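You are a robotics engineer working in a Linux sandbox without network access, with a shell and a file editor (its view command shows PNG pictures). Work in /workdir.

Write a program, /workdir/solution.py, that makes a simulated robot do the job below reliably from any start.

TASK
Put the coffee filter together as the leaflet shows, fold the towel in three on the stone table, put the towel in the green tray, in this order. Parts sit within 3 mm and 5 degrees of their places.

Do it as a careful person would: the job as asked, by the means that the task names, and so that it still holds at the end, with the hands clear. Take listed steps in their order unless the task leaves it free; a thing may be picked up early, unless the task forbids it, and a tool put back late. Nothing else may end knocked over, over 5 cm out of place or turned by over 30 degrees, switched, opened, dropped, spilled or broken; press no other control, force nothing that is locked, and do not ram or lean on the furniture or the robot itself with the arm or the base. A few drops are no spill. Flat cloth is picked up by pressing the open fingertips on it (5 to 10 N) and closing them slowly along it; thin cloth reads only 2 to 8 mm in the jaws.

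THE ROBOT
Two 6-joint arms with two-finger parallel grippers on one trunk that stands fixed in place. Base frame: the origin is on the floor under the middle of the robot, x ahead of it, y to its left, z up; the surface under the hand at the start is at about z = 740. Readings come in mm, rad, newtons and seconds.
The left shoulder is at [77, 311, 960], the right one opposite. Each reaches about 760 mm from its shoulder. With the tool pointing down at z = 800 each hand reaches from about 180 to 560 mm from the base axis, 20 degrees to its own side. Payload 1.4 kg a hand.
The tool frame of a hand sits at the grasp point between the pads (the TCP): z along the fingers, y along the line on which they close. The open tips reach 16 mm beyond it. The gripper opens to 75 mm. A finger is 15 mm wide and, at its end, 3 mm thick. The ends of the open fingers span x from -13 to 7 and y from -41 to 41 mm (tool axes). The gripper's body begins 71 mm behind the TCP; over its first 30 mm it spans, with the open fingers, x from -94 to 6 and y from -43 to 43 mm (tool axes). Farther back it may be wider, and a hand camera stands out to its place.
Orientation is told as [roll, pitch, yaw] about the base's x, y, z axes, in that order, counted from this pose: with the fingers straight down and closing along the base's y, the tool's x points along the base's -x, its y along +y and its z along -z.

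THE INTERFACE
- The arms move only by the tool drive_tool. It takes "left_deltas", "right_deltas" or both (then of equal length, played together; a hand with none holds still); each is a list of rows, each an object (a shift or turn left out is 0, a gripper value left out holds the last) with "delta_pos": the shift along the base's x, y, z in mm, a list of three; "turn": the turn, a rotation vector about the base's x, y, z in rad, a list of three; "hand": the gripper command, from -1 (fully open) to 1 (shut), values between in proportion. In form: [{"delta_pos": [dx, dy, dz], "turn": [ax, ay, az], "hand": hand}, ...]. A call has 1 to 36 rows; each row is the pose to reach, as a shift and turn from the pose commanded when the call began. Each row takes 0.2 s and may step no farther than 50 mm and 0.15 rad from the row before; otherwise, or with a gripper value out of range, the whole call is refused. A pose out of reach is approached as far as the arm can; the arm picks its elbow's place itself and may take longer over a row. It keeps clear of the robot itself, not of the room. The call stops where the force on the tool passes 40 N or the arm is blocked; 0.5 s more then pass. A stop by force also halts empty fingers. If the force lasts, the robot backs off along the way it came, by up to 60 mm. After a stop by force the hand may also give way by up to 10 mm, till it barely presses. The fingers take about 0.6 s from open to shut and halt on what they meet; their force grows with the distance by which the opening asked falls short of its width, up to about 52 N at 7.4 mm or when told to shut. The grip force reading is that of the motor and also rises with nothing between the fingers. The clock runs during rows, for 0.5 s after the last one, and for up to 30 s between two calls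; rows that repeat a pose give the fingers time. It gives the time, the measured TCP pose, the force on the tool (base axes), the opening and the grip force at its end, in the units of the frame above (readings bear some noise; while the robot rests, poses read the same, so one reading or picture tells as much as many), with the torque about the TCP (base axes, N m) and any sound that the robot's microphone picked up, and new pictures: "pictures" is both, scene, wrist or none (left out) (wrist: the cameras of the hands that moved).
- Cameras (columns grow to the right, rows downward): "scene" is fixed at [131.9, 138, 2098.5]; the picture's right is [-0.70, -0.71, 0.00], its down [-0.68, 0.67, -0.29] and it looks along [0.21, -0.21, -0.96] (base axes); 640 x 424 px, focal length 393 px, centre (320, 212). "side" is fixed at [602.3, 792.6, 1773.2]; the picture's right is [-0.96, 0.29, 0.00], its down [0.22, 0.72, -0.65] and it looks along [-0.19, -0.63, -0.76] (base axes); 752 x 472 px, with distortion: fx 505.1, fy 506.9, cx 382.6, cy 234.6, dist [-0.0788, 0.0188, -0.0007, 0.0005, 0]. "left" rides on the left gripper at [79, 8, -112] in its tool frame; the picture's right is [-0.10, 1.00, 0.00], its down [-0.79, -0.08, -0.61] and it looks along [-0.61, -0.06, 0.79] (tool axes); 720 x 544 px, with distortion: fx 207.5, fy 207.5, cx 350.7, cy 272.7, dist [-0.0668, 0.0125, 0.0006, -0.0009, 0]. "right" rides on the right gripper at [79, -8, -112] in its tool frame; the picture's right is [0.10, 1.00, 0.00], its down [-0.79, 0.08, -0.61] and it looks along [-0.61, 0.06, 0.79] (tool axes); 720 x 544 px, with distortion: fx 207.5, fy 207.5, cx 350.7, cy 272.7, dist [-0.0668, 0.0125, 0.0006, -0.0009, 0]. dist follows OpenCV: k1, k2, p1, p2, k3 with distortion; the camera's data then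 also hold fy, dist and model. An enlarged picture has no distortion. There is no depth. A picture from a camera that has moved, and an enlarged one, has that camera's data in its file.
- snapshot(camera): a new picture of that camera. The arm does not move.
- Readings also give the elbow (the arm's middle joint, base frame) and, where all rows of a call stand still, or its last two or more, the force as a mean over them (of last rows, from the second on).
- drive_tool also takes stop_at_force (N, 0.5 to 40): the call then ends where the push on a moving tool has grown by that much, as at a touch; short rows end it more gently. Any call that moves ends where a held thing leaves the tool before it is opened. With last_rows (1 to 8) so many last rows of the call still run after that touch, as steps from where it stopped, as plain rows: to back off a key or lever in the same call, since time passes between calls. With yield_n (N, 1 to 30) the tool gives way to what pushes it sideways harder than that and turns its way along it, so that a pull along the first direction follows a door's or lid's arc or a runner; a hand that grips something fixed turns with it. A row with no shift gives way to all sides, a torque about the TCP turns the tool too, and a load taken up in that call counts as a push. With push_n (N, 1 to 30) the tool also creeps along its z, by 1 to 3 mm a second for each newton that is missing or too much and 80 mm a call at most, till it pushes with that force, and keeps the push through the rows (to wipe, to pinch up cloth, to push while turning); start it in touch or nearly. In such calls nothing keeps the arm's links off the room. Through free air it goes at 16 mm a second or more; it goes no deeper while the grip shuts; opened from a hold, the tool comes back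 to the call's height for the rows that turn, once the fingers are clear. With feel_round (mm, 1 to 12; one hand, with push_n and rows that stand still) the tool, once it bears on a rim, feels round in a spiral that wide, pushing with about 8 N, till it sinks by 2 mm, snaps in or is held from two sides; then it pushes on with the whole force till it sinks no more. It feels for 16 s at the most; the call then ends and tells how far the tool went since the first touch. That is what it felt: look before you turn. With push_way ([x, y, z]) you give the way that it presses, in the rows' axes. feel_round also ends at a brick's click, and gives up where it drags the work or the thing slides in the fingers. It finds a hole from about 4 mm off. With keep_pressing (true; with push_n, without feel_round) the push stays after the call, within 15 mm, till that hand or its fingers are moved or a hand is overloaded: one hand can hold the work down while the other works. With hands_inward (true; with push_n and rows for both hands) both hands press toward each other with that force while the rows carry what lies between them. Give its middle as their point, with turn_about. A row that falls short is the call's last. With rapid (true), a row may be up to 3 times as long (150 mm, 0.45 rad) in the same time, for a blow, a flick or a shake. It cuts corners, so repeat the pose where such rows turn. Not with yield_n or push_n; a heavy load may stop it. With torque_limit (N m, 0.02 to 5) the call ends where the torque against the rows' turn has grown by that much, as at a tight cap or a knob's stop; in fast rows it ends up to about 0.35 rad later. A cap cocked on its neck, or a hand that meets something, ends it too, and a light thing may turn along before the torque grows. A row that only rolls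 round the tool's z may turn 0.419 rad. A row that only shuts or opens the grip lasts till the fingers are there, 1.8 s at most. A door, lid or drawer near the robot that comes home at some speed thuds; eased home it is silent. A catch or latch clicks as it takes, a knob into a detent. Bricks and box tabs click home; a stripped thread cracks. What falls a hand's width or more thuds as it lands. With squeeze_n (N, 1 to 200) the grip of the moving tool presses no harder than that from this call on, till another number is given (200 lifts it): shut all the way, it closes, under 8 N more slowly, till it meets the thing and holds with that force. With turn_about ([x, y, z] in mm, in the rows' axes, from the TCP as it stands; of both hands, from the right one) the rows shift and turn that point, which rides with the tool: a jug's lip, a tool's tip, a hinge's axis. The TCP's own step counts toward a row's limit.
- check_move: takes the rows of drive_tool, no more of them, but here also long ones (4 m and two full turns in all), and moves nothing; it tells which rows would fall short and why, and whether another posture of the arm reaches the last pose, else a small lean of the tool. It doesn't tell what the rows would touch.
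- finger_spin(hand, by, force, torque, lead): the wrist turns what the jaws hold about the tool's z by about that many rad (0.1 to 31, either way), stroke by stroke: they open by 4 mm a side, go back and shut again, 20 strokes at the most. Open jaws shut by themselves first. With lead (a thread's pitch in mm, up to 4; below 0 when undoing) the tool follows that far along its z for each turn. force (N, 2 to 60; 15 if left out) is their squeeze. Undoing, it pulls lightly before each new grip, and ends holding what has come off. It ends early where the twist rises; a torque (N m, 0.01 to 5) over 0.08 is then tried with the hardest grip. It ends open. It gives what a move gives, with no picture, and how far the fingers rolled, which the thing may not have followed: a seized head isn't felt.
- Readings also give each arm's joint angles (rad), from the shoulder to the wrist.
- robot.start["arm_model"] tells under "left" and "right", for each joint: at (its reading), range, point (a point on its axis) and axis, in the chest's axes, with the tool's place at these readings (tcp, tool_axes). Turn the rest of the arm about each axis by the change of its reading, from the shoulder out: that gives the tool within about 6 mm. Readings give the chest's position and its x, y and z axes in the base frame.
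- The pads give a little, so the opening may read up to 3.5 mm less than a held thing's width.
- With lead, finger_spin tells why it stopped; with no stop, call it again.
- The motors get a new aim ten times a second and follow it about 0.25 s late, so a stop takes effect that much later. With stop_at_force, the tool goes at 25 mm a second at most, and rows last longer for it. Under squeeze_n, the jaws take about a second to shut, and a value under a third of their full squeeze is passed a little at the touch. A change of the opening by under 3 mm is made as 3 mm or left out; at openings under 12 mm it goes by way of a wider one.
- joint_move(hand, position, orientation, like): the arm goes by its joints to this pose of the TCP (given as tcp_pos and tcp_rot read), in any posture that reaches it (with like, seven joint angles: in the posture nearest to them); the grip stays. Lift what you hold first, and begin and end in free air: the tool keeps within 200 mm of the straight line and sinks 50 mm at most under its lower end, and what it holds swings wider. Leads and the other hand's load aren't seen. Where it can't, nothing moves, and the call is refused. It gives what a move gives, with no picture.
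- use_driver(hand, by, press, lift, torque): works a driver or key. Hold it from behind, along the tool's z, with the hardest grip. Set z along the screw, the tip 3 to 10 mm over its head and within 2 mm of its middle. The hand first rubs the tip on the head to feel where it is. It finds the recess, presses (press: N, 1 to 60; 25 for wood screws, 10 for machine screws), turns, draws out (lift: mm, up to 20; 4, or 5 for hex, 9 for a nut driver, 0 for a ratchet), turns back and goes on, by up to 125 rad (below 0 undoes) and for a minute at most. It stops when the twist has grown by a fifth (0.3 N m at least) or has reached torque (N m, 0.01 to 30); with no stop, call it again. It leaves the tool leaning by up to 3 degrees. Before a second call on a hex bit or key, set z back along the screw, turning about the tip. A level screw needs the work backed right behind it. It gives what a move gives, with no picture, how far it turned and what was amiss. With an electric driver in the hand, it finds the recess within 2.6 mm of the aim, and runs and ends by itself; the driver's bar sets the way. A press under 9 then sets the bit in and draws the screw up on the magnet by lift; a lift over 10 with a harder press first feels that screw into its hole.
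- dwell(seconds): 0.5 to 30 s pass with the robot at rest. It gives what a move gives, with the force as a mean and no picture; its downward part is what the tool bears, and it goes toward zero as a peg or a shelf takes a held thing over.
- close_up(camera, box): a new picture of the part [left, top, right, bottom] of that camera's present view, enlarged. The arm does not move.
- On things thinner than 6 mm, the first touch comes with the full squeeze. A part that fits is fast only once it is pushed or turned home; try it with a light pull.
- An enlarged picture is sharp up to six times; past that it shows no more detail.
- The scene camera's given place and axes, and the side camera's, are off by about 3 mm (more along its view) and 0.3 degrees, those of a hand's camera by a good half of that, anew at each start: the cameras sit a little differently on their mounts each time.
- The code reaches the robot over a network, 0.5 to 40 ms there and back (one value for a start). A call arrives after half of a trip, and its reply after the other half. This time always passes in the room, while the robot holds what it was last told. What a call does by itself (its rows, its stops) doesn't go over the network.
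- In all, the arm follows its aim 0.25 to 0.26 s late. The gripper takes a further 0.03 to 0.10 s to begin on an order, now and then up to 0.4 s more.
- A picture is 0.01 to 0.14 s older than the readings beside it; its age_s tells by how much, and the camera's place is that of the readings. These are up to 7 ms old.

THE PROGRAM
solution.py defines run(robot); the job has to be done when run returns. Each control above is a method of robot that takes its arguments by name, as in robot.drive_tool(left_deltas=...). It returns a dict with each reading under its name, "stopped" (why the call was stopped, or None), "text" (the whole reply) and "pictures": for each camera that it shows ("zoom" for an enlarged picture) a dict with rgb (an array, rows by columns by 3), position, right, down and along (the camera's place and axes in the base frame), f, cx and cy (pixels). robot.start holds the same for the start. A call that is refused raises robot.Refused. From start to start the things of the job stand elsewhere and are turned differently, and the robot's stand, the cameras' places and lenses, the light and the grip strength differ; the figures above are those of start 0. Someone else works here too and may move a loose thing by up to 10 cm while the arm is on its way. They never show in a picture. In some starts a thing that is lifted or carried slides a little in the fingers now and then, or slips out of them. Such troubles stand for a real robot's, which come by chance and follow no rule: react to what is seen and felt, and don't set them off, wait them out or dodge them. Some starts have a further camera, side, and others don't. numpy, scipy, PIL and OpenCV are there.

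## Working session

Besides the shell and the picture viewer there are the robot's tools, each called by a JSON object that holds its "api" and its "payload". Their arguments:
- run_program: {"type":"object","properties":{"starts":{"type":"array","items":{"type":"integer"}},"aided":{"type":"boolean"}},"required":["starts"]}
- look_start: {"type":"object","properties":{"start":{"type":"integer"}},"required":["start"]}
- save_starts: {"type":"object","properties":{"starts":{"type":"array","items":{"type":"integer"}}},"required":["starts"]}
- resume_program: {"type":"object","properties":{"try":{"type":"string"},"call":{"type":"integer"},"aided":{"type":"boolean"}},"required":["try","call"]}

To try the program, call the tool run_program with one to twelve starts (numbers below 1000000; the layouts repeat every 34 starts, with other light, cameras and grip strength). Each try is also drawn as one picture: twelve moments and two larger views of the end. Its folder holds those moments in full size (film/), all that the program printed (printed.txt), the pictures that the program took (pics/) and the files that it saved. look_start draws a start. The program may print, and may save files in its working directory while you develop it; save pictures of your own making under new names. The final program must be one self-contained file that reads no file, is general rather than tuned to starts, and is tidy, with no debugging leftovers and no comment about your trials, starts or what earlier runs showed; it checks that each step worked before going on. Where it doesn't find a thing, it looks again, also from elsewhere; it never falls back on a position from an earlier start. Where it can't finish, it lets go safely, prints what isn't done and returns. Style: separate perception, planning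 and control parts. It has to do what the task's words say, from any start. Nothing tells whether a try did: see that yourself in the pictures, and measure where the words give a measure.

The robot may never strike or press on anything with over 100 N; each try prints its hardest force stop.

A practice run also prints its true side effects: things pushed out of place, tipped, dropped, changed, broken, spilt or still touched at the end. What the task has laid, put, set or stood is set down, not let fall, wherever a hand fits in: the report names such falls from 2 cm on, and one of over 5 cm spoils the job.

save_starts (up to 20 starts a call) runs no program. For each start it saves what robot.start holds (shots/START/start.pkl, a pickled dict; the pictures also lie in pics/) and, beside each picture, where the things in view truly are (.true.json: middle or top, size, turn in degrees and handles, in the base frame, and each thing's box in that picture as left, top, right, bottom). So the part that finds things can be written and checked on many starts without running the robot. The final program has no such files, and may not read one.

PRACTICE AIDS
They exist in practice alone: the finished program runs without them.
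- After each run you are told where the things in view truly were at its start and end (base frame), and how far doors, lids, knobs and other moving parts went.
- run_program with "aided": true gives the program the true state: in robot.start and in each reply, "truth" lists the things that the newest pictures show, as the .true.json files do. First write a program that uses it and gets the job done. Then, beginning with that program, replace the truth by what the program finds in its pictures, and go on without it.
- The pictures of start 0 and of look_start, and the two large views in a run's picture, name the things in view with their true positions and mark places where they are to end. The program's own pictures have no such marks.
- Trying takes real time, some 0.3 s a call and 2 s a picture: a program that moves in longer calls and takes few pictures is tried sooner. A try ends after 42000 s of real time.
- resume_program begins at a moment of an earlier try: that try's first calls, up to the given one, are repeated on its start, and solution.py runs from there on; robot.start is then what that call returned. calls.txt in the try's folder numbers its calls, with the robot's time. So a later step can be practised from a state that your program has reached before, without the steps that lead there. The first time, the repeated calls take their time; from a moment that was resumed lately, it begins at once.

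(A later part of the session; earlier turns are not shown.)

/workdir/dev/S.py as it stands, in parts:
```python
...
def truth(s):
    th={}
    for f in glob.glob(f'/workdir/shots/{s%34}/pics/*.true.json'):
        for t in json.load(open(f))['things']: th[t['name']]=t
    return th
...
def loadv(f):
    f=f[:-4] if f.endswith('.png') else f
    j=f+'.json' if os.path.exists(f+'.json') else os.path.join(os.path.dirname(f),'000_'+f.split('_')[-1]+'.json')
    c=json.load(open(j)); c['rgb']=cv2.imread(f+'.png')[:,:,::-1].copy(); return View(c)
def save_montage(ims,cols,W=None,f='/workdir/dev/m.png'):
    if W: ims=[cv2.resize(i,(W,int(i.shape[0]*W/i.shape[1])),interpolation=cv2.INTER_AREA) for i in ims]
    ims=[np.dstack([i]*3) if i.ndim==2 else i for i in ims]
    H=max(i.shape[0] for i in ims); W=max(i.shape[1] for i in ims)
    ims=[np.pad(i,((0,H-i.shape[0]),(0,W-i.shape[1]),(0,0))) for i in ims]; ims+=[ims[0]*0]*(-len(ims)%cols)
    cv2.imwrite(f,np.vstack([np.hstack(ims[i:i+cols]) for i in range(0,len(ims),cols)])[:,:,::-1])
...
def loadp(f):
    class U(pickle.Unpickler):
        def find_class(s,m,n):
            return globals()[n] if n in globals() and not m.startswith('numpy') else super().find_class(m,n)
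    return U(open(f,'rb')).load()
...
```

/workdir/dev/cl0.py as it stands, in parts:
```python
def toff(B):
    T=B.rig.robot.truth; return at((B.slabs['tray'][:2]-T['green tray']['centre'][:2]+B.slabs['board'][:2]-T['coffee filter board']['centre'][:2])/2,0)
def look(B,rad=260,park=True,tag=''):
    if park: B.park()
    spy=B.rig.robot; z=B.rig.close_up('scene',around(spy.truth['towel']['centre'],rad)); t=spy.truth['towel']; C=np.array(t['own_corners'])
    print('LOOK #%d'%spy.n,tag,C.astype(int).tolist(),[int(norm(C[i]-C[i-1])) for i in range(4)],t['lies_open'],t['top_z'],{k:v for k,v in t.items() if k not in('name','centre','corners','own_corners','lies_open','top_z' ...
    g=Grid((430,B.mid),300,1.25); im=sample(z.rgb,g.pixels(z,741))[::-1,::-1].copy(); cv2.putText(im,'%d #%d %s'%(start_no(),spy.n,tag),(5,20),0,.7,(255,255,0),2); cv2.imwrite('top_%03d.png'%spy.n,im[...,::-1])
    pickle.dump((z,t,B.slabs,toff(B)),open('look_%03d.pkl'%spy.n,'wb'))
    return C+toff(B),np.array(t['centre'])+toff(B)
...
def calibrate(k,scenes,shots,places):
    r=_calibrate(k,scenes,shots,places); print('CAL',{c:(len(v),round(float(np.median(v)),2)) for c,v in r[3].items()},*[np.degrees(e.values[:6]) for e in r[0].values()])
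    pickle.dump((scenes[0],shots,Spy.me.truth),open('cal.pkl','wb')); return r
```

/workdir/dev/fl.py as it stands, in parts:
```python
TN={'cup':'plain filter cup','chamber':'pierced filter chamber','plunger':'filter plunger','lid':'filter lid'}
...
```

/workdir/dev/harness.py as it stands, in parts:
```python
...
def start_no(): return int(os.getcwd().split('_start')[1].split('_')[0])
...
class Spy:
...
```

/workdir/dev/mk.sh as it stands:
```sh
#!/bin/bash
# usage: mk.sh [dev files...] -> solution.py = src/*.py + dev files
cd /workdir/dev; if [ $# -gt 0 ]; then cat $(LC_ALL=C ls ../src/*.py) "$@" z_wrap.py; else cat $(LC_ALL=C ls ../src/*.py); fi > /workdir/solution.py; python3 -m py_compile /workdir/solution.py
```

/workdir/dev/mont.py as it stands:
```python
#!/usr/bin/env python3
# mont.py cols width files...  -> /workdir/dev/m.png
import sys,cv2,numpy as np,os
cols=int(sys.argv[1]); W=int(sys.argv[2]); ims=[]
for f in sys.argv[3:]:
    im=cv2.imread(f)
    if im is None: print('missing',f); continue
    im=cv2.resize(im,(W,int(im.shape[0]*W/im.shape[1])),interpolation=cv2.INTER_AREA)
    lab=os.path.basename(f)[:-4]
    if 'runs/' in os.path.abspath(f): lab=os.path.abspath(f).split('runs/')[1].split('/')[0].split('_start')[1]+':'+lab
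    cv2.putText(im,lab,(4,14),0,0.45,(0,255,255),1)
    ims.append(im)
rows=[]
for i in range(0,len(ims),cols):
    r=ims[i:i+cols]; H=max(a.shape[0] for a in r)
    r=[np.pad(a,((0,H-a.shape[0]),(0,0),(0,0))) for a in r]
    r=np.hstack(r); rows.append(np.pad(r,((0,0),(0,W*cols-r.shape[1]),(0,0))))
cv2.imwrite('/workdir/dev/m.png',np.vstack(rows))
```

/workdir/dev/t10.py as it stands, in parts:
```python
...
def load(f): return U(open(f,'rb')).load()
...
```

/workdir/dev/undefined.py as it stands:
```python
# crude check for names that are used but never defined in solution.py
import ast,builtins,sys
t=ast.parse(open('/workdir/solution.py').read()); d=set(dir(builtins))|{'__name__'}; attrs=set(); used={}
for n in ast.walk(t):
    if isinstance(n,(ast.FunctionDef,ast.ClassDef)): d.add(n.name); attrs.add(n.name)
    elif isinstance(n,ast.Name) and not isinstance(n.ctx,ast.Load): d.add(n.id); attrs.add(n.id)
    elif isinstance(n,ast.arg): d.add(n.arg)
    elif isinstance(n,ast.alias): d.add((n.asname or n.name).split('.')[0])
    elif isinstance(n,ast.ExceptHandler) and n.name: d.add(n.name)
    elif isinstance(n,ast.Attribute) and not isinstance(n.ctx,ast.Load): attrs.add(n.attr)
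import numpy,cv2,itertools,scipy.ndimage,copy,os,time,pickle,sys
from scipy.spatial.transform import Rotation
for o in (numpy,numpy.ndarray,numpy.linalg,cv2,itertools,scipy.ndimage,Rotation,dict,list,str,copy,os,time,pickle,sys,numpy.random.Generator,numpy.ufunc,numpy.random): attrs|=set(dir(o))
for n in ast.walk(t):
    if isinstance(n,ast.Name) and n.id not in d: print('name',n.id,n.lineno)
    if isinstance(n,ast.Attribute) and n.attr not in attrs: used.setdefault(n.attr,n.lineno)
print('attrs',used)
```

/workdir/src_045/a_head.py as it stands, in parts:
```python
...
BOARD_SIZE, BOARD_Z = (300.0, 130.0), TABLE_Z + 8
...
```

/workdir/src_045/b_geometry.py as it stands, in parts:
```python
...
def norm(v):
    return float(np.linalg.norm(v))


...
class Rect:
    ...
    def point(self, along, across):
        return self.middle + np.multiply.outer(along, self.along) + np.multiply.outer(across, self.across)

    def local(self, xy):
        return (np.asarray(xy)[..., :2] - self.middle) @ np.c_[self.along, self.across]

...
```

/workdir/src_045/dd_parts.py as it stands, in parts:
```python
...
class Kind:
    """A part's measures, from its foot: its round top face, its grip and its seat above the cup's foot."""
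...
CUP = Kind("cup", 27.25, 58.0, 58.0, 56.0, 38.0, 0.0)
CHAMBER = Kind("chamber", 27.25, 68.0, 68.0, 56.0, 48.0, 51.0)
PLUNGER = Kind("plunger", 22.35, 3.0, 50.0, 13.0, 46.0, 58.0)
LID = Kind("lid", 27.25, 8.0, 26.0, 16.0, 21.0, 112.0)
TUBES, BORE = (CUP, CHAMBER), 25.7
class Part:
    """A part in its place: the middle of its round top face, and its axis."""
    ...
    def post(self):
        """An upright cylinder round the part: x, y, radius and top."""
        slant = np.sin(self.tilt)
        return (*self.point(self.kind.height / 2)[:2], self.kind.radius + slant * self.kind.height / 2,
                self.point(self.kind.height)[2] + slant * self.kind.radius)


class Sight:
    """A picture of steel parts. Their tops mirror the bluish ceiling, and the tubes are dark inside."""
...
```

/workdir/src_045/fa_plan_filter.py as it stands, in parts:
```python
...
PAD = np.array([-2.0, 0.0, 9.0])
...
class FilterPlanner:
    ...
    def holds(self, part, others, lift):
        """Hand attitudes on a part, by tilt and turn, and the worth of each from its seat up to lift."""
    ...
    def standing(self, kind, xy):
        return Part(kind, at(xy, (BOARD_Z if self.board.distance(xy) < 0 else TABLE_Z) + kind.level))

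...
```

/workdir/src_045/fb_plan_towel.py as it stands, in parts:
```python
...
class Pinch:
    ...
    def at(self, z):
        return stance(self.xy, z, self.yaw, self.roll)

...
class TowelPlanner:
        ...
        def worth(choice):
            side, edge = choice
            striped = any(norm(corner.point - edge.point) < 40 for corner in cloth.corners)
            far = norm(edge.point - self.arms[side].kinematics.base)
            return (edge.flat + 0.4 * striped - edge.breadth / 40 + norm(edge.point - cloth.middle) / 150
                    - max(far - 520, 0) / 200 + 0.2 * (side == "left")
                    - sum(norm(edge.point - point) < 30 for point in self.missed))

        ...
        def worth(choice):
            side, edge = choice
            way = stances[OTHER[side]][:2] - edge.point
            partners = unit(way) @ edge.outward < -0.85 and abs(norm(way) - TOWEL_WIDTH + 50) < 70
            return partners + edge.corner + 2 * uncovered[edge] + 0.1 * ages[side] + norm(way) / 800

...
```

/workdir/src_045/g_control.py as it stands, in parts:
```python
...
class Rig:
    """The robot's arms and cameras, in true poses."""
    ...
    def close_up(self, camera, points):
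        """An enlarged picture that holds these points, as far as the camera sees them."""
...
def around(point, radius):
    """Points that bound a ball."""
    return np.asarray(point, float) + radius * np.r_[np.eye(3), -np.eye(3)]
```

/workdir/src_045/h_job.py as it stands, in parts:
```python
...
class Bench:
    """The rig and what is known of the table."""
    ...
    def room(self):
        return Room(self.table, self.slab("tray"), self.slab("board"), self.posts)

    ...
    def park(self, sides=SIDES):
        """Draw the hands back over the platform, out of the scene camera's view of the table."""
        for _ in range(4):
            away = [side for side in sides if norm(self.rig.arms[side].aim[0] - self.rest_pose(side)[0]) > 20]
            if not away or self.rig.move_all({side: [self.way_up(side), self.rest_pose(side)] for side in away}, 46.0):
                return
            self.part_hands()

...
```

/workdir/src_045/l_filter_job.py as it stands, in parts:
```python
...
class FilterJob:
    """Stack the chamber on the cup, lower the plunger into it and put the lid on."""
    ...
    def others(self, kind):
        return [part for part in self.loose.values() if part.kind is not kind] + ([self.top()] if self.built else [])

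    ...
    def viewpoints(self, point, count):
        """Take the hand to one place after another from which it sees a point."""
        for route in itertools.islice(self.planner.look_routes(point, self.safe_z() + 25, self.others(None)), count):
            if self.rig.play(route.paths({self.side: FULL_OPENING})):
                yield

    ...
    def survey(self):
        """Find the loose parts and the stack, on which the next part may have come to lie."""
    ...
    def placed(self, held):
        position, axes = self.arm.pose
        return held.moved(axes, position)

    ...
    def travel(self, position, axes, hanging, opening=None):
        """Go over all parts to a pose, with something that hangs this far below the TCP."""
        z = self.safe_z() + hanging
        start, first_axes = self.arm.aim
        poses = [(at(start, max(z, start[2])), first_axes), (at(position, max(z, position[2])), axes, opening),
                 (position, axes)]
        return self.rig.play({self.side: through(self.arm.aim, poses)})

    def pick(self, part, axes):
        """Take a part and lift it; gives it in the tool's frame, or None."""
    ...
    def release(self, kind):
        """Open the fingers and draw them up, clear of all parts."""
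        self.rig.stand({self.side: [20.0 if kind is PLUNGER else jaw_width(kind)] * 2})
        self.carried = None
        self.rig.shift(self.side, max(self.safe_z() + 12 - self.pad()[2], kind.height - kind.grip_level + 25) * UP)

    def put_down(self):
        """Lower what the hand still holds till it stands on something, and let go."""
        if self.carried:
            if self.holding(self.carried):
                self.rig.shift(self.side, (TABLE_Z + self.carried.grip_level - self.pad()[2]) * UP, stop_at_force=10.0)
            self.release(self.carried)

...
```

```bash
cd /workdir/runs; for s in 109 111; do echo == $s; awk '/FIRM chamber/{f=1} f{print; n++} n>9{exit}' 045_start$s/log.txt | cut -c1-260; done; echo == 121;  awk '/STEP survey/{f=1} f{print; n++} /FILTERFAIL/{exit}' 045_start121/log.txt | grep -vE "TRACK.*seen 0.[0-4]" | cut -c1-200 | head -120
```

```text
== 109
FIRM chamber 0.3 seen 0.83
#137 t=161/161 l[8] [394.0, 325.8, 911.2] F[0.2, 0.3, 0.2] op 7.0  stopped in row 5 (left hand): the held thing left the tool; the commanded pose is now the measured one
#138 t=163/163 l[5] [408.9, 384.8, 895.5] F[-3.5, -1.1, -0.5] op 0.0 
#140 t=165/164 l[1] [413.1, 380.5, 894.7] F[-3.7, -0.9, 0.1] op 0.0 
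#142 t=167/166 l[2] [413.9, 380.6, 894.9] F[-2.8, 0.0, 0.5] op 74.9 
#143 t=169/167 l[5] [410.8, 380.3, 942.7] F[1.5, -0.5, -2.2] op 74.9 
STEP add ['chamber'] False built 1 ['plunger', 'lid']
#144 t=170/169 l[7] [184.8, 331.7, 1032.4] F[-1.3, -1.1, -1.7] op 74.9 
#147 t=174/172 l[7] [405.2, 373.4, 887.2] F[-2.7, -0.3, -0.8] op 74.9 
TRACK #149 cup seen 0.74 moved [-5.2  3.1  3.6] tilt 0.9/0 err [-10.9   2.9   1.6]
== 111
FIRM chamber -1.5 seen 0.92
#108 t=112/116 l[7] [470.1, 272.3, 897.5] F[-0.4, 0.1, 1.1] op 0.0  stopped in row 7 (left hand): the held thing left the tool; the commanded pose is now the measured one
#109 t=113/117 l[1] [467.5, 272.9, 892.8] F[4.7, 0.1, 0.0] op 0.0 
#111 t=116/118 l[2] [468.5, 273.4, 892.4] F[0.3, -0.3, -0.7] op 75.0 
#112 t=117/119 l[5] [467.3, 274.9, 937.2] F[1.2, 1.5, -1.7] op 75.0 
STEP add ['chamber'] False built 1 ['plunger', 'lid']
#113 t=119/121 l[9] [183.0, 331.6, 1037.6] F[-1.8, -0.6, -2.7] op 75.0 
#116 t=122/123 l[5] [257.5, 209.0, 888.2] F[0.9, -0.3, 0.5] op 75.0 
TRACK #118 plunger seen 1.00 moved [-2.6  1.5 -0.3] tilt 8.3/15 err [5.2 4.3 0.5]
TRACK #118 lid seen 1.00 moved [ 17.4  -9.4 -57.2] tilt 8.0/16 err [   7.1 -119.8  -57.3]
== 121
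STEP survey []  built 0 ['cup', 'chamber', 'plunger', 'lid']
#64 t=71/95 l[10] [242.2, 177.1, 836.2] F[0.6, -0.9, 0.7] op 75.1 
#67 t=74/98 l[5] [246.0, 174.9, 883.9] F[0.1, -0.1, -2.1] op 75.1 
#68 t=75/100 l[4] [237.4, 189.5, 889.8] F[1.5, -1.3, 0.5] op 75.1 
#71 t=78/103 l[7] [230.7, 176.7, 890.6] F[-0.3, 1.9, -0.9] op 75.1 
STEP relocate ['cup'] False built 0 ['cup', 'chamber', 'plunger', 'lid']
#74 t=81/107 l[7] [184.4, 342.0, 1037.6] F[-1.3, 1.0, -1.3] op 75.1 
#77 t=84/110 l[5] [241.5, 316.9, 887.5] F[0.6, 0.3, 0.4] op 75.1 
TRACK #79 plunger seen 0.91 moved [-4.2 -2.9  1.2] tilt 2.5/0 err [-2.4 -1.5 -0.9]
TRACK #79 lid seen 0.91 moved [ 12.4   3.  -58.7] tilt 2.8/14 err [-151.7  -14.3  -57.7]
#80 t=87/113 l[5] [402.2, 330.6, 895.1] F[-2.4, 0.0, 0.1] op 75.1 
TRACK #82 plunger seen 1.00 moved [-25.   -2.4  44.3] tilt 14.3/0 err [140.   16.7  41.6]
TRACK #82 lid seen 0.98 moved [-2.8  3.  -2.5] tilt 14.3/14 err [-3.6 -0.9 -1.7]
#83 t=89/115 l[2] [333.1, 317.4, 890.1] F[2.1, 0.1, 0.2] op 75.1 
TRACK #85 cup seen 0.99 moved [-5.4 -4.   9.1] tilt 1.1/0 err [130.5 192.5  15.1]
TRACK #85 chamber seen 0.99 moved [-4.3  1.6 -0.9] tilt 1.1/0 err [-5.6 -1.5 -2.9]
#86 t=92/119 l[9] [235.0, 93.7, 890.8] F[-1.7, 2.0, -0.7] op 75.1 
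TRACK #88 cup seen 1.00 moved [-8.4 -4.4 -5.5] tilt 1.7/0 err [-0.7  1.   0.5]
TRACK #88 chamber seen 1.00 moved [ -8.4  -0.3 -15.5] tilt 1.7/0 err [-136.8 -193.1  -17.5]
STEP survey []  built 0 ['cup', 'chamber', 'plunger', 'lid']
#90 t=96/124 l[10] [332.9, 299.1, 847.3] F[-0.1, 0.3, 2.3] op 75.1 
TRACK #92 chamber seen 0.83 moved [ 0.  -0.4 -0.1] tilt 0.8/0 err [-5.4 -1.9 -3.1]
#93 t=98/126 l[1] [339.8, 298.6, 846.8] F[-2.3, 0.1, 0.6] op 75.1 
#95 t=99/128 l[1] [338.3, 299.8, 847.3] F[3.3, -1.5, -1.4] op 75.1 
#97 t=103/132 l[5] [334.5, 296.8, 804.0] F[0.4, 0.9, 2.1] op 75.1 {'stop_at_force': 12.0}
#99 t=104/134 l[1] [340.1, 299.5, 805.1] F[-2.2, -1.4, 0.8] op 75.1 
#101 t=106/136 l[1] [338.2, 299.7, 804.2] F[0.1, -0.2, 2.0] op 75.1 
#103 t=109/140 l[1] [338.3, 299.7, 803.6] F[-2.8, 0.2, -0.6] op 54.5 {'squeeze_n': 20.0}
#104 t=110/142 l[2] [338.4, 299.8, 803.6] F[-2.8, 0.5, -0.7] op 54.2 {'squeeze_n': 45.0}
#105 t=111/144 l[3] [337.7, 299.8, 825.0] F[0.1, 1.1, -2.6] op 54.2 
TRACK #107 chamber seen 0.98 moved [0.3 2.6 0.2] tilt 1.3/0 err [-4.  -1.6 -3.7]
FIRM chamber -0.8 seen 0.98
#108 t=115/153 l[10] [203.6, 99.3, 883.5] F[0.1, -0.7, 0.6] op 54.2 
#109 t=116/154 l[1] [207.8, 93.2, 887.6] F[1.2, -2.9, 0.7] op 54.2 
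#111 t=118/157 l[1] [205.2, 97.1, 886.0] F[0.3, -1.9, -0.4] op 54.2 
TRACK #113 chamber seen 0.91 moved [ 0.2  0.1 -0.7] tilt 2.2/2 err [-0.4  1.2 -2.1]
#114 t=120/162 l[3] [202.6, 99.9, 911.9] F[-0.4, 0.3, -4.0] op 54.2 
#115 t=122/167 l[9] [326.4, 299.7, 838.7] F[0.3, -0.1, 1.3] op 54.2 
TRACK #117 chamber seen 0.94 moved [-0.6 -0.1 -4.7] tilt 0.3/1 err [-4.4 -0.8 -3.2]
#118 t=124/172 l[1] [334.8, 299.1, 827.3] F[0.3, -1.1, 1.0] op 54.2 
#120 t=126/176 l[1] [336.2, 299.4, 822.9] F[-2.7, -0.2, -0.5] op 54.2 
#122 t=128/180 l[2] [332.3, 299.8, 808.9] F[-0.5, 0.2, 7.0] op 54.2 {'stop_at_force': 10.0}
#123 t=129/181 l[2] [334.4, 299.8, 808.5] F[0.1, 0.0, 1.0] op 75.1 
#124 t=131/184 l[7] [336.6, 299.3, 872.8] F[-0.2, -0.1, -1.5] op 75.1 
TRACK #126 chamber seen 0.92 moved [-2.7 -0.4 -2.6] tilt 0.9/0 err [-4.7 -1.  -2.6]
STEP add ['chamber'] False built 1 ['plunger', 'lid', 'chamber']
#127 t=134/188 l[6] [185.9, 341.2, 1035.4] F[-1.6, -1.6, -1.5] op 75.1 
#130 t=136/191 l[5] [244.0, 311.0, 890.3] F[-0.1, 0.3, -0.2] op 75.1 
TRACK #132 plunger seen 0.93 moved [-3.9 -3.2  1.2] tilt 2.5/0 err [-2.1 -1.8 -0.8]
TRACK #132 lid seen 0.84 moved [ 12.    3.1 -59.2] tilt 3.1/14 err [-152.1  -14.3  -58.2]
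#133 t=139/195 l[5] [397.9, 319.1, 892.5] F[-1.6, -0.8, -0.4] op 75.1 
TRACK #135 plunger seen 1.00 moved [-25.9  -4.   43.9] tilt 14.3/0 err [139.   15.2  41.3]
TRACK #135 lid seen 1.00 moved [-2.9  3.1 -2.4] tilt 14.3/14 err [-3.7 -0.8 -1.6]
#136 t=141/199 l[2] [326.1, 307.5, 891.2] F[1.9, -0.1, 0.4] op 75.1 
TRACK #138 cup seen 0.98 moved [-5.8 -4.3  9.3] tilt 1.0/0 err [124.2 194.2  15.3]
TRACK #138 chamber seen 0.99 moved [-4.8  1.3 -0.7] tilt 1.1/0 err [-4.9 -0.8 -2.7]
#139 t=144/203 l[9] [207.7, 120.4, 889.9] F[0.2, 1.9, -0.6] op 75.1 
TRACK #141 cup seen 1.00 moved [-8.2 -3.7 -6.1] tilt 1.0/0 err [-0.1  1.8 -0.1]
TRACK #141 chamber seen 1.00 moved [ -8.2   0.5 -16. ] tilt 1.0/0 err [-129.2 -193.2  -18. ]
STEP survey []  built 0 ['cup', 'chamber', 'plunger', 'lid']
#143 t=148/208 l[10] [328.4, 302.5, 845.7] F[-0.1, 0.2, 2.2] op 75.1 
TRACK #145 chamber seen 0.86 moved [ 0.3 -0.7 -0.4] tilt 0.7/0 err [-4.4 -1.6 -3. ]
#146 t=150/211 l[1] [333.6, 300.9, 848.1] F[2.6, -0.5, -1.6] op 75.1 
#148 t=152/213 l[1] [332.2, 300.0, 848.6] F[2.7, -0.7, -1.1] op 75.1 
#150 t=155/217 l[5] [327.9, 300.8, 803.5] F[-0.3, -0.5, 1.8] op 75.1 {'stop_at_force': 12.0}
#152 t=157/219 l[1] [332.3, 300.9, 804.2] F[-2.0, -0.7, 1.2] op 75.1 
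#154 t=160/224 l[1] [333.6, 300.0, 804.2] F[0.3, -0.5, 1.5] op 54.5 {'squeeze_n': 20.0}
#155 t=161/225 l[2] [333.6, 300.3, 804.2] F[1.8, 1.4, 1.7] op 54.2 {'squeeze_n': 45.0}
#156 t=162/228 l[2] [332.5, 300.3, 826.3] F[-0.1, 0.2, -2.8] op 54.2 
TRACK #158 chamber seen 0.97 moved [-1.8  2.1 -0.6] tilt 1.6/1 err [-4.7 -1.  -3.4]
FIRM chamber 0.1 seen 0.97
#159 t=165/235 l[10] [237.8, 147.7, 909.3] F[-0.5, 2.0, -1.1] op 19.4  heard: thud stopped in row 8 (left hand): the held thing left the tool; the commanded pose is now the measured one
#160 t=167/236 l[4] [208.1, 95.2, 885.9] F[-1.2, 2.2, -1.1] op 0.0 
#162 t=168/238 l[1] [207.7, 98.8, 886.7] F[0.7, -1.3, -0.2] op 0.0 
#164 t=171/241 l[2] [208.2, 99.3, 886.9] F[0.1, -0.4, -1.3] op 75.1 
#165 t=172/243 l[5] [206.6, 100.8, 932.7] F[0.4, -0.4, -2.0] op 75.1 
STEP add ['chamber'] False built 1 ['plunger', 'lid']
#166 t=174/245 l[8] [181.7, 341.6, 1035.6] F[0.7, 0.2, -1.9] op 75.1 
#169 t=177/249 l[5] [244.7, 309.1, 886.7] F[0.3, 0.4, 1.9] op 75.1 
TRACK #171 plunger seen 0.93 moved [-4.1 -3.3  1.2] tilt 2.6/0 err [-2.3 -1.8 -0.9]
TRACK #171 lid seen 0.89 moved [ 12.4   3.3 -58.7] tilt 3.0/14 err [-151.7  -14.1  -57.7]
#172 t=180/252 l[5] [398.6, 317.2, 890.5] F[-1.5, -0.8, -0.2] op 75.1 
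TRACK #174 plunger seen 1.00 moved [-25.7  -3.8  43.6] tilt 14.2/0 err [139.3  15.3  41. ]
TRACK #174 lid seen 0.99 moved [-3.   3.5 -2.3] tilt 14.2/14 err [-3.8 -0.3 -1.4]
#175 t=183/256 l[7] [261.2, 150.8, 894.7] F[1.3, -1.7, 1.0] op 75.1 
#178 t=186/261 l[7] [255.3, 134.1, 888.7] F[-0.7, 3.2, -1.1] op 75.1 
#181 t=190/266 l[14] [273.0, 153.7, 890.0] F[-1.2, 0.3, -0.2] op 75.1 
#184 t=193/270 l[6] [207.5, 118.4, 891.1] F[0.8, -0.3, 0.1] op 75.1 
TRACK #186 cup seen 0.93 moved [-5.2 -5.6 -5.3] tilt 1.2/0 err [-1.2  2.   0.7]
TRACK #186 chamber seen 0.93 moved [ -5.2  -1.5 -15.4] tilt 1.2/90 err [-58.2 -29.1  -3.4]
#187 t=195/273 l[2] [258.9, 110.5, 889.1] F[-1.6, 0.9, -1.0] op 75.1 
#190 t=198/277 l[7] [249.6, 101.3, 889.9] F[-1.6, 3.4, -0.8] op 75.1 
#193 t=203/283 l[14] [270.5, 113.4, 889.8] F[-3.3, 1.8, -1.2] op 75.1 
#196 t=211/293 l[32] [181.6, 462.2, 890.6] F[-1.5, -0.9, -0.7] op 75.1 
#199 t=214/297 l[6] [189.1, 461.0, 888.8] F[-1.9, -1.4, -1.9] op 75.1 
#202 t=221/306 l[26] [230.0, 270.9, 888.6] F[0.8, 0.2, 0.1] op 75.1 
#205 t=224/311 l[10] [386.3, 528.9, 890.8] F[-2.6, -1.5, -0.6] op 75.1 
#208 t=227/315 l[7] [398.5, 517.9, 891.8] F[-4.3, -1.6, -0.6] op 75.1 
#211 t=232/322 l[18] [249.3, 186.5, 889.4] F[0.2, 0.5, -0.4] op 75.1 
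#214 t=236/326 l[8] [244.3, 175.0, 889.0] F[-2.2, 1.6, -1.1] op 75.1 
#217 t=240/333 l[15] [259.1, 191.5, 890.1] F[-2.5, 1.0, -1.8] op 75.1 
#220 t=245/339 l[15] [329.4, 360.3, 889.9] F[-2.6, -0.9, 0.5] op 75.1 
#223 t=248/344 l[7] [331.8, 346.1, 890.8] F[-1.8, 0.4, 0.0] op 75.1 
#226 t=250/347 l[4] [293.6, 511.8, 888.0] F[-1.2, -2.0, -0.7] op 75.1 
#229 t=254/352 l[8] [300.1, 504.2, 892.4] F[-2.7, -1.8, -0.4] op 75.1 
#232 t=258/358 l[15] [337.0, 269.4, 891.3] F[-2.9, 1.0, 0.2] op 75.1 
#235 t=261/362 l[5] [248.3, 162.2, 890.3] F[2.4, -0.8, -0.4] op 75.1 
#238 t=264/366 l[7] [245.5, 146.6, 889.0] F[-1.3, 2.2, -0.4] op 75.1 
#241 t=269/372 l[14] [262.1, 165.2, 891.0] F[0.8, -0.9, -0.2] op 75.1 
#244 t=274/379 l[19] [316.6, 502.7, 890.6] F[-2.3, -1.8, -0.6] op 75.1 
#247 t=277/383 l[7] [328.1, 493.8, 890.3] F[-1.9, 0.1, -0.6] op 75.1 
#250 t=283/390 l[20] [255.3, 122.4, 889.6] F[-2.2, 1.4, -0.7] op 75.1 
#253 t=286/395 l[8] [243.9, 115.3, 890.7] F[-1.4, 1.2, 0.0] op 75.1 
#256 t=291/402 l[15] [264.5, 128.5, 890.2] F[-2.6, 1.6, -0.6] op 75.1 
#259 t=296/409 l[18] [518.5, 502.4, 892.7] F[-4.3, -1.0, -0.8] op 75.1 
#262 t=299/413 l[7] [527.1, 490.1, 892.2] F[-4.6, -1.9, -0.8] op 75.1 
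#265 t=303/418 l[12] [445.2, 267.5, 891.1] F[3.7, -0.5, 0.7] op 75.1 
#268 t=306/422 l[4] [589.9, 359.0, 893.7] F[-6.1, -0.8, -1.3] op 75.1 
#271 t=309/426 l[7] [592.0, 337.9, 892.2] F[7.5, -0.1, 1.3] op 75.1 
#274 t=313/431 l[12] [583.8, 93.1, 893.7] F[-5.3, 3.3, -0.7] op 75.1 
```

```bash
cd /workdir/runs; ls 045_start121/pics | head -150 | tr '\n' ' ' | cut -c1-1500; echo; ls 045_start109/pics | sed -n '60,110p' | tr '\n' ' '; cd ../dev; python3 mont.py 3 640 ../runs/045_start121/p_113.jpg ../runs/045_start121/p_177.jpg ../runs/045_start121/p_180.jpg ../runs/045_start121/p_186.jpg ../runs/045_start121/p_189.jpg ../runs/045_start121/p_192.jpg
```

```text
000_left.json 000_left.png 000_right.json 000_right.png 000_scene.json 000_scene.png 000_side.json 000_side.png 003_scene.json 003_scene.png 006_left.json 006_left.png 010_left.json 010_left.png 013_left.json 013_left.png 017_left.json 017_left.png 020_left.json 020_left.png 024_left.json 024_left.png 028_left.json 028_left.png 033_right.json 033_right.png 036_right.json 036_right.png 040_right.json 040_right.png 043_right.json 043_right.png 047_right.json 047_right.png 050_right.json 050_right.png 054_right.json 054_right.png 059_zoom.json 059_zoom.png 062_zoom.json 062_zoom.png 066_zoom.json 066_zoom.png 069_zoom.json 069_zoom.png 073_zoom.json 073_zoom.png 077_zoom.json 077_zoom.png 082_zoom.json 082_zoom.png 086_zoom.json 086_zoom.png 089_zoom.json 089_zoom.png 093_zoom.json 093_zoom.png 096_zoom.json 096_zoom.png 099_zoom.json 099_zoom.png 103_zoom.json 103_zoom.png 107_zoom.json 107_zoom.png 125_zoom.json 125_zoom.png 132_zoom.json 132_zoom.png 137_zoom.json 137_zoom.png 147_zoom.json 147_zoom.png 150_zoom.json 150_zoom.png 154_zoom.json 154_zoom.png 157_zoom.json 157_zoom.png 160_zoom.json 160_zoom.png 164_zoom.json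 164_zoom.png 168_zoom.json 168_zoom.png 183_zoom.json 183_zoom.png 194_zoom.json 194_zoom.png 197_zoom.json 197_zoom.png 201_zoom.json 201_zoom.png 204_zoom.json 204_zoom.png 207_zoom.json 207_zoom.png 211_zoom.json 211_zoom.png 214_zoom.json 214_zoom.png 217_zoom.json 217_zoom.png 220_zoom.json 220_zoom.png 224_zoom.json 224_zoom.png 227_zoom.json 227_zoom

097_zoom.png 100_zoom.json 100_zoom.png 104_left.json 104_left.png 107_zoom.json 107_zoom.png 112_zoom.json 112_zoom.png 125_zoom.json 125_zoom.png 128_zoom.json 128_zoom.png 141_zoom.json 141_zoom.png 145_zoom.json 145_zoom.png 160_zoom.json 160_zoom.png 171_zoom.json 171_zoom.png 174_zoom.json 174_zoom.png 178_zoom.json 178_zoom.png 181_zoom.json 181_zoom.png 184_zoom.json 184_zoom.png 188_zoom.json 188_zoom.png 191_zoom.json 191_zoom.png 195_zoom.json 195_zoom.png 198_zoom.json 198_zoom.png 201_zoom.json 201_zoom.png 205_zoom.json 205_zoom.png 208_zoom.json 208_zoom.png 211_zoom.json 211_zoom.png 215_zoom.json 215_zoom.png 218_zoom.json 218_zoom.png 221_zoom.json 221_zoom.png 
```

View /workdir/dev/m.png

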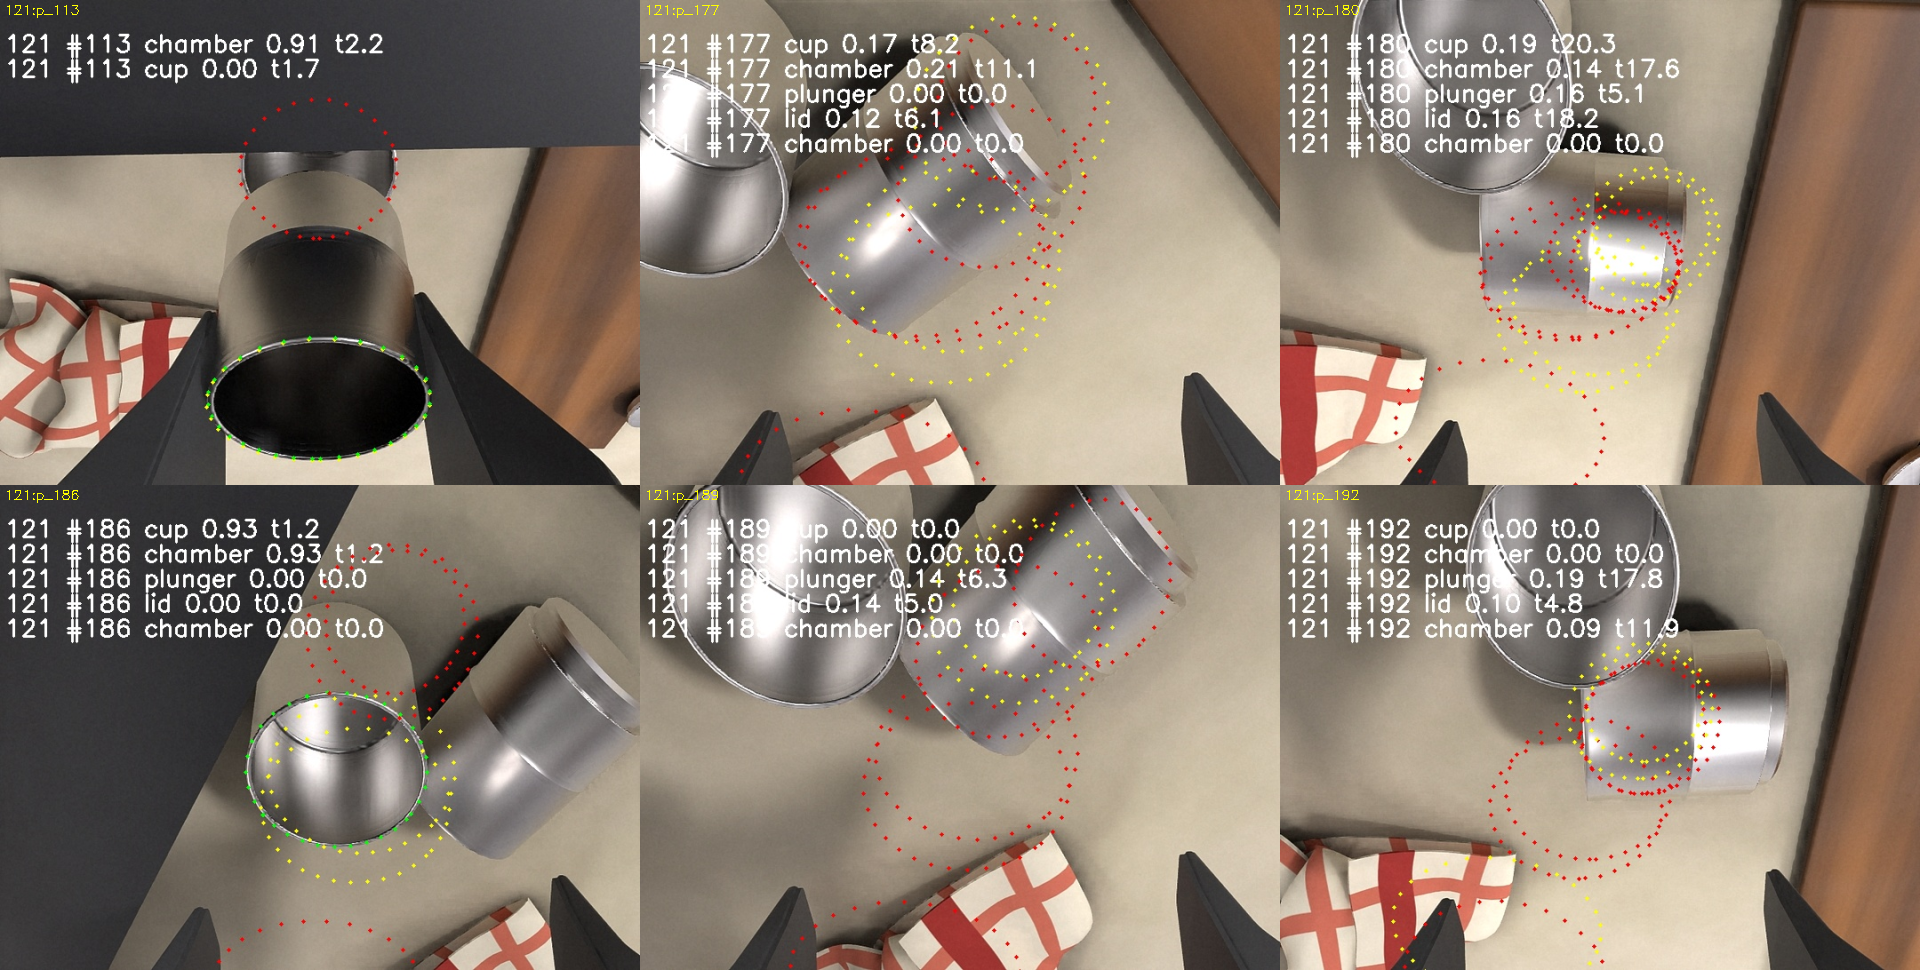

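```bash
cd /workdir/dev; sed -n '/^class Colours/,/^def [a-z_]*(/p' ../src/d_room.py; sed -n '/^class View/,/^class Grid/p' ../src/b_geometry.py; sed -n '/^def fit/,/^class /p' ../src/b_geometry.py | head -30; for s in 109 111 121; do python3 - <<EOF
import glob,json
fs=sorted(glob.glob('/workdir/runs/045_start$s/pics/*.json')); print($s,[(f.split('/')[-1][:-5]) for f in fs if 'zoom' not in f or json.load(open(f))['position'][2]>1500][18:])
EOF
done
```

```text
class Colours:
    """What each pixel looks like, judged against the table's colour."""

    def __init__(self, view, table=None, blur=0.8):
        table = table_colour(view) if table is None else table
        self.relative = cv2.GaussianBlur(view.rgb.astype(np.float32), (0, 0), blur) / table.astype(np.float32)
        log = np.log(self.relative + 0.03)
        self.red, self.blue, self.light = log[..., 0] - log[..., 1], log[..., 2] - log[..., 1], log[..., 1]
        self.table = (soft((0.10 - abs(self.red)) / 0.08) * soft((0.13 - abs(self.blue)) / 0.08)
                      * soft((self.light + 0.8) / 0.3))
        self.tray = soft((-self.red - 0.25) / 0.4)
        self.board = soft((self.red - 0.12) / 0.16) * soft((-self.light - 0.15) / 0.3)


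SLABS = {"tray": (TRAY_SIZE, TRAY_RIM_Z, 25.0), "board": (BOARD_SIZE, BOARD_Z, 8.0)}


def slab_outline(name, place, eye):
class View:
    """A picture with its camera. Pixel (0, 0) is the middle of the first pixel."""

    def __init__(self, picture):
        self.rgb = np.asarray(picture["rgb"])
        self.position = np.array(picture["position"], float)
        self.axes = Rotation.from_matrix(
            np.array([picture["right"], picture["down"], picture["along"]], float)).as_matrix()
        self.focal = np.array([picture["f"], picture.get("fy", picture["f"])], float)
        self.centre = np.array([picture["cx"], picture["cy"]], float) - 0.5
        self.dist = None if picture.get("dist") is None else np.array(picture["dist"], float)
        self.size = np.array(self.rgb.shape[1::-1])

    def moved(self, turn, shift):
        """The same picture with the camera carried along by x -> turn x + shift."""
        other = copy.copy(self)
        other.position, other.axes = turn @ self.position + shift, self.axes @ turn.T
        return other

    def project(self, points):
        q = (np.asarray(points, float) - self.position) @ self.axes.T
        xy = q[..., :2] / np.maximum(q[..., 2:], 1e-3)
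        if self.dist is not None:
            k1, k2, p1, p2, k3 = self.dist
            x, y = xy[..., 0], xy[..., 1]
            r2 = np.minimum(x * x + y * y, 9.0)
            k = 1 + r2 * (k1 + r2 * (k2 + r2 * k3))
            xy = np.stack([x * k + 2 * p1 * x * y + p2 * (r2 + 2 * x * x),
                           y * k + p1 * (r2 + 2 * y * y) + 2 * p2 * x * y], -1)
        return xy * self.focal + self.centre

    def sees(self, points, margin=0):
        u = self.project(points)
        ahead = (np.asarray(points, float) - self.position) @ self.axes[2] > 1
        return ahead & np.all((u >= margin) & (u <= self.size - 1 - margin), axis=-1)

    def pixels(self, points):
        """Where the points show; outside the picture for those that do not."""
        return np.where(self.sees(points)[..., None], self.project(points), -9)

    def rays(self, pixels):
        xy = (np.asarray(pixels, float) - self.centre) / self.focal
        if self.dist is not None:
            xy = cv2.undistortPointsIter(xy.reshape(-1, 1, 2), np.eye(3), self.dist, None, None,
                                         (cv2.TERM_CRITERIA_COUNT, 20, 0)).reshape(xy.shape)
        d = np.concatenate([xy, np.ones_like(xy[..., :1])], -1) @ self.axes
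        return d / np.linalg.norm(d, axis=-1, keepdims=True)

    def on_level(self, pixels, z):
        d = self.rays(pixels)
        return self.position + d * ((z - self.position[2]) / d[..., 2:])


def sample(image, pixels):
    """Bilinear values of an image at pixel positions given as an array of rows by columns by 2."""
    u = np.asarray(pixels, np.float32)
    return cv2.remap(image, u[..., 0], u[..., 1], cv2.INTER_LINEAR)


class Grid:
def fit(errors, x, mean, spread, scale, rounds=5):
    """Robust least squares: errors far beyond scale count little; x keeps near mean within spread."""
    x, spread = np.array(x, float), np.asarray(spread, float)
    for _ in range(rounds):
        e = errors(x)
        jacobian = np.array([(errors(x + step) - e) / 1e-4 for step in 1e-4 * np.diag(spread)])
        weighted = jacobian / (scale ** 2 + e * e)
        x -= spread * np.linalg.solve(weighted @ jacobian.T + np.eye(len(x)), weighted @ e + (x - mean) / spread)
    return x


class Rect:
109 ['054_right', '059_zoom', '104_left', '171_zoom', '225_left', '260_left', '293_left', '331_zoom', '379_left', '414_left', '442_left', '479_zoom', '527_left', '564_left', '592_left']
111 ['054_right', '059_zoom', '135_zoom', '172_left', '202_left', '252_left', '294_zoom', '329_left', '361_left', '409_left', '449_zoom', '487_left', '515_left', '562_left']
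121 ['054_right', '059_zoom', '089_zoom', '150_zoom', '194_zoom', '234_left', '267_left', '303_left', '344_zoom', '379_left', '411_left', '446_left', '486_zoom', '524_left', '555_left', '586_left']
```

```bash
cd /workdir/dev; cat > t51.py <<'EOF'
from S import *
ims=[]
for s,ns in ((109,['171_zoom','225_left','260_left']),(111,['135_zoom','172_left','202_left']),(121,['194_zoom','234_left','267_left'])):
    B=loadp('/workdir/runs/045_start%d/ck_cal.pkl'%s)[0]
    for n in ns:
        v=loadv('/workdir/runs/045_start%d/pics/%s'%(s,n)); cam='scene' if 'zoom' in n else 'left'
        si=Sight(v,B.table_colours[cam]); im=v.rgb.copy(); ims.append(im); ims.append(np.dstack([np.clip(si.shine*170+50,0,255).astype(np.uint8)]*3))
save_montage([cv2.resize(i,(330,249),interpolation=cv2.INTER_AREA) for i in ims],6)
EOF
python3 t51.py
```

```text
(no output)
```

View /workdir/dev/m.png

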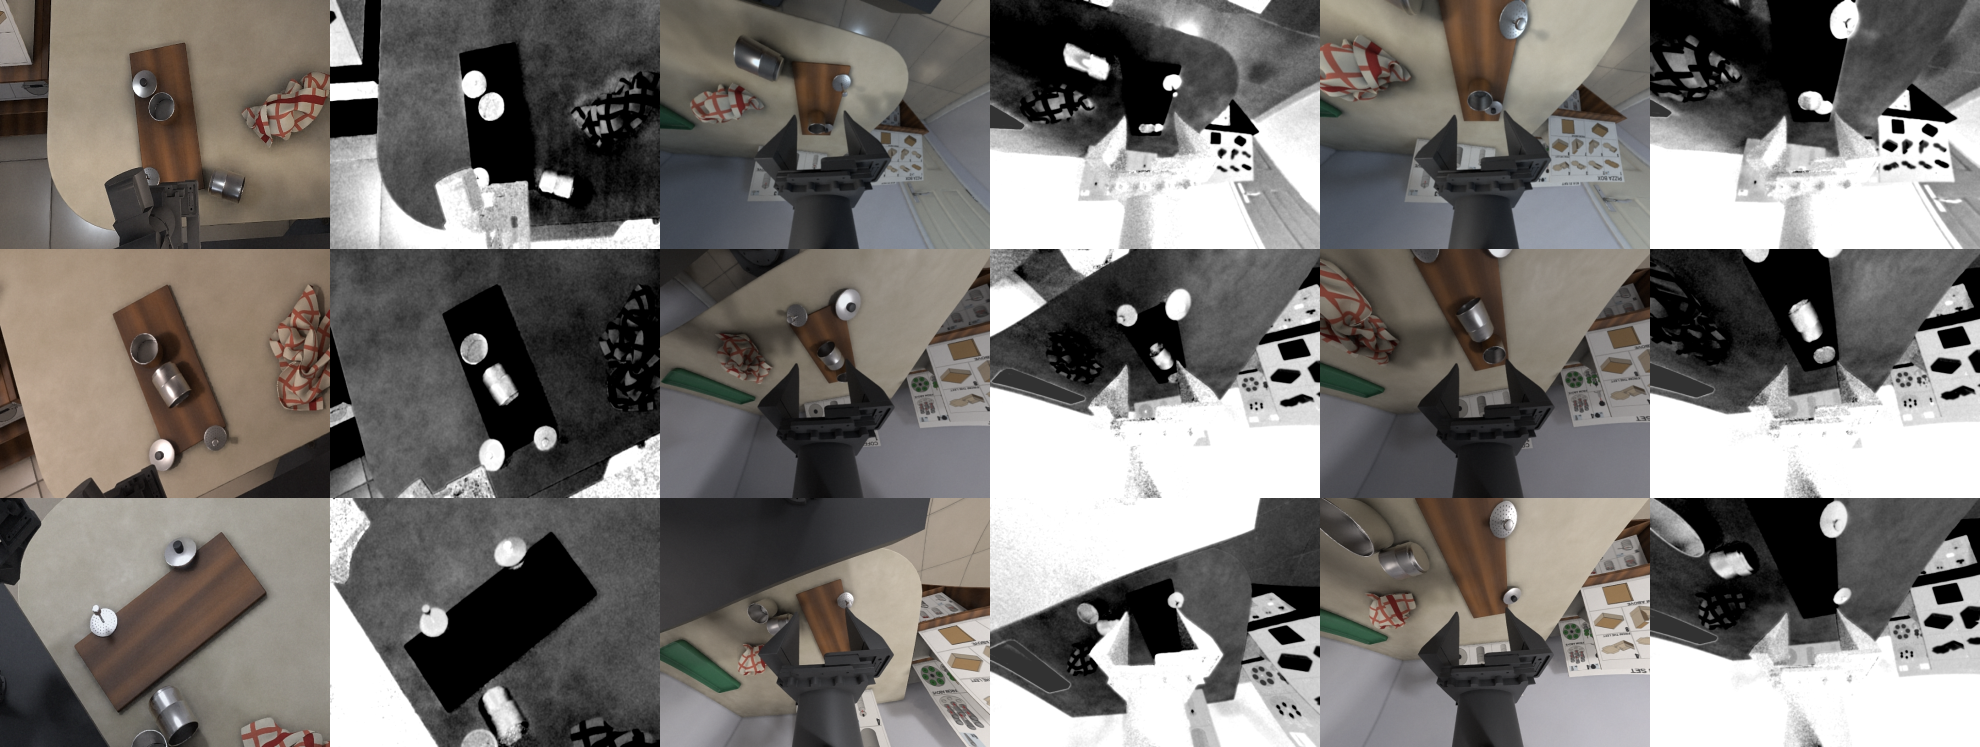

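```bash
cd /workdir/dev; cat e30.py cl0.py | head -40; cat > topple.py <<'EOF'
def topple(J,kind,rng,drop=14):
    P=J.planner; part=J.loose[kind]; others=J.others(kind); axes,worth=P.holds(part,others,35)
    ok=np.argwhere(np.isfinite(worth)); ok=ok[np.argsort(ok[:,0]-.01*worth[tuple(ok.T)])]; cands=[]
    spots=[P.standing(kind,xy) for xy in P.board.point(*np.mgrid[-125:126:25,-130:61:30].reshape(2,-1)*[[1],[-np.sign(P.board.local(J.bench.room.tray.middle)[1])]]) if all(norm(xy-o.post()[:2])>75 for o in others) and xy[0]>270]
    for k in rng.permutation(len(spots))[:25]:
        a2,w2=P.holds(Part(CHAMBER,at(spots[k].centre,BOARD_Z+80)),others,35)
        for i2,j2 in np.argwhere(np.isfinite(w2)):
            for i,j in (ok[0],ok[-1]):
                if 12<=abs(i2-i)<=16 and (kind in TUBES or abs(i2-i)>=14): cands.append((rng.random(),axes[i,j],a2[i2,j2],spots[k]))
    if not cands: print('NOTE no topple',kind.name); return None
    _,take,give,spot=max(cands,key=by_worth); held=J.pick(part,take)
    if held is None: print('NOTE no pick'); return None
    J.travel(at(spot.centre,BOARD_Z+60)-give@PAD,give,60); ax=J.placed(held).axis
    J.release(kind); J.rig.robot.dwell(seconds=2.0); J.rig.robot.snapshot(camera=J.side); t=J.rig.robot.truth[TN[kind.name]]
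    print('NOTE toppled',kind.name,'axis',ax,t); c=np.array(t['centre'])+toff(J.bench); J.loose[kind]=Part(CHAMBER,at(c,BOARD_Z+60)); return c,ax
EOF
cat > e31.py <<'EOF'
def run(robot):
    spy=Spy(robot); B=Bench(Rig(spy)); B.calibrate(); J=FilterJob(B); FD['J']=J; J.survey(); s=start_no(); rng=np.random.default_rng(s); out={}
    for kind in ((CHAMBER,LID),(CHAMBER,PLUNGER),(CUP,LID),(CHAMBER,PLUNGER),(CHAMBER,LID),(CUP,PLUNGER))[s%6]:
        try: r=topple(J,kind,rng)
        except Failure as e: print('NOTE fail',e); J.put_down(); r=None
        if r: out[kind.name]=r
        if r:
            o=J.loose.pop(kind); J.loose[kind]=Part(Kind('x',35,60,60,56,40,0),o.centre)
    for name,(c,ax) in out.items():
        c=np.array(spy.truth[TN[name]]['centre'])+toff(B); views=[]
        for _ in J.viewpoints(c,5): views.append(J.look(c,80).view)
        B.park(); sc=B.rig.close_up('scene',around(at(J.planner.board.middle,BOARD_Z),250))
        pickle.dump((name,ax,dict(spy.truth),toff(B),views,sc,B.table_colours,J.side,B.slabs),open('fallen_%s.pkl'%name,'wb'))
    print('DONE',spy.t)
EOF
./mk.sh harness.py cl0.py cl1.py fl.py topple.py e31.py; python3 undefined.py
```

```text
def run(robot):
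    spy=Spy(robot); B=Bench(Rig(spy)); B.calibrate(); J=FilterJob(B); FD['J']=J
    try: J.run()
    except Failure as e: print('FILTERFAIL',e)
    note(J,'END'); B.park(); print('DONE t%d'%spy.t)
def toff(B):
    T=B.rig.robot.truth; return at((B.slabs['tray'][:2]-T['green tray']['centre'][:2]+B.slabs['board'][:2]-T['coffee filter board']['centre'][:2])/2,0)
def look(B,rad=260,park=True,tag=''):
    if park: B.park()
    spy=B.rig.robot; z=B.rig.close_up('scene',around(spy.truth['towel']['centre'],rad)); t=spy.truth['towel']; C=np.array(t['own_corners'])
    print('LOOK #%d'%spy.n,tag,C.astype(int).tolist(),[int(norm(C[i]-C[i-1])) for i in range(4)],t['lies_open'],t['top_z'],{k:v for k,v in t.items() if k not in('name','centre','corners','own_corners','lies_open','top_z','box')} or '')
    g=Grid((430,B.mid),300,1.25); im=sample(z.rgb,g.pixels(z,741))[::-1,::-1].copy(); cv2.putText(im,'%d #%d %s'%(start_no(),spy.n,tag),(5,20),0,.7,(255,255,0),2); cv2.imwrite('top_%03d.png'%spy.n,im[...,::-1])
    pickle.dump((z,t,B.slabs,toff(B)),open('look_%03d.pkl'%spy.n,'wb'))
    return C+toff(B),np.array(t['centre'])+toff(B)
_calibrate=calibrate
def calibrate(k,scenes,shots,places):
    r=_calibrate(k,scenes,shots,places); print('CAL',{c:(len(v),round(float(np.median(v)),2)) for c,v in r[3].items()},*[np.degrees(e.values[:6]) for e in r[0].values()])
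    pickle.dump((scenes[0],shots,Spy.me.truth),open('cal.pkl','wb')); return r
attrs {'ModuleType': 2687, 'dwell': 2803, 'snapshot': 2803, 'mid': 2722, 'drive_tool': 1650, 'format_exc': 2824, 'check_move': 1720}
```

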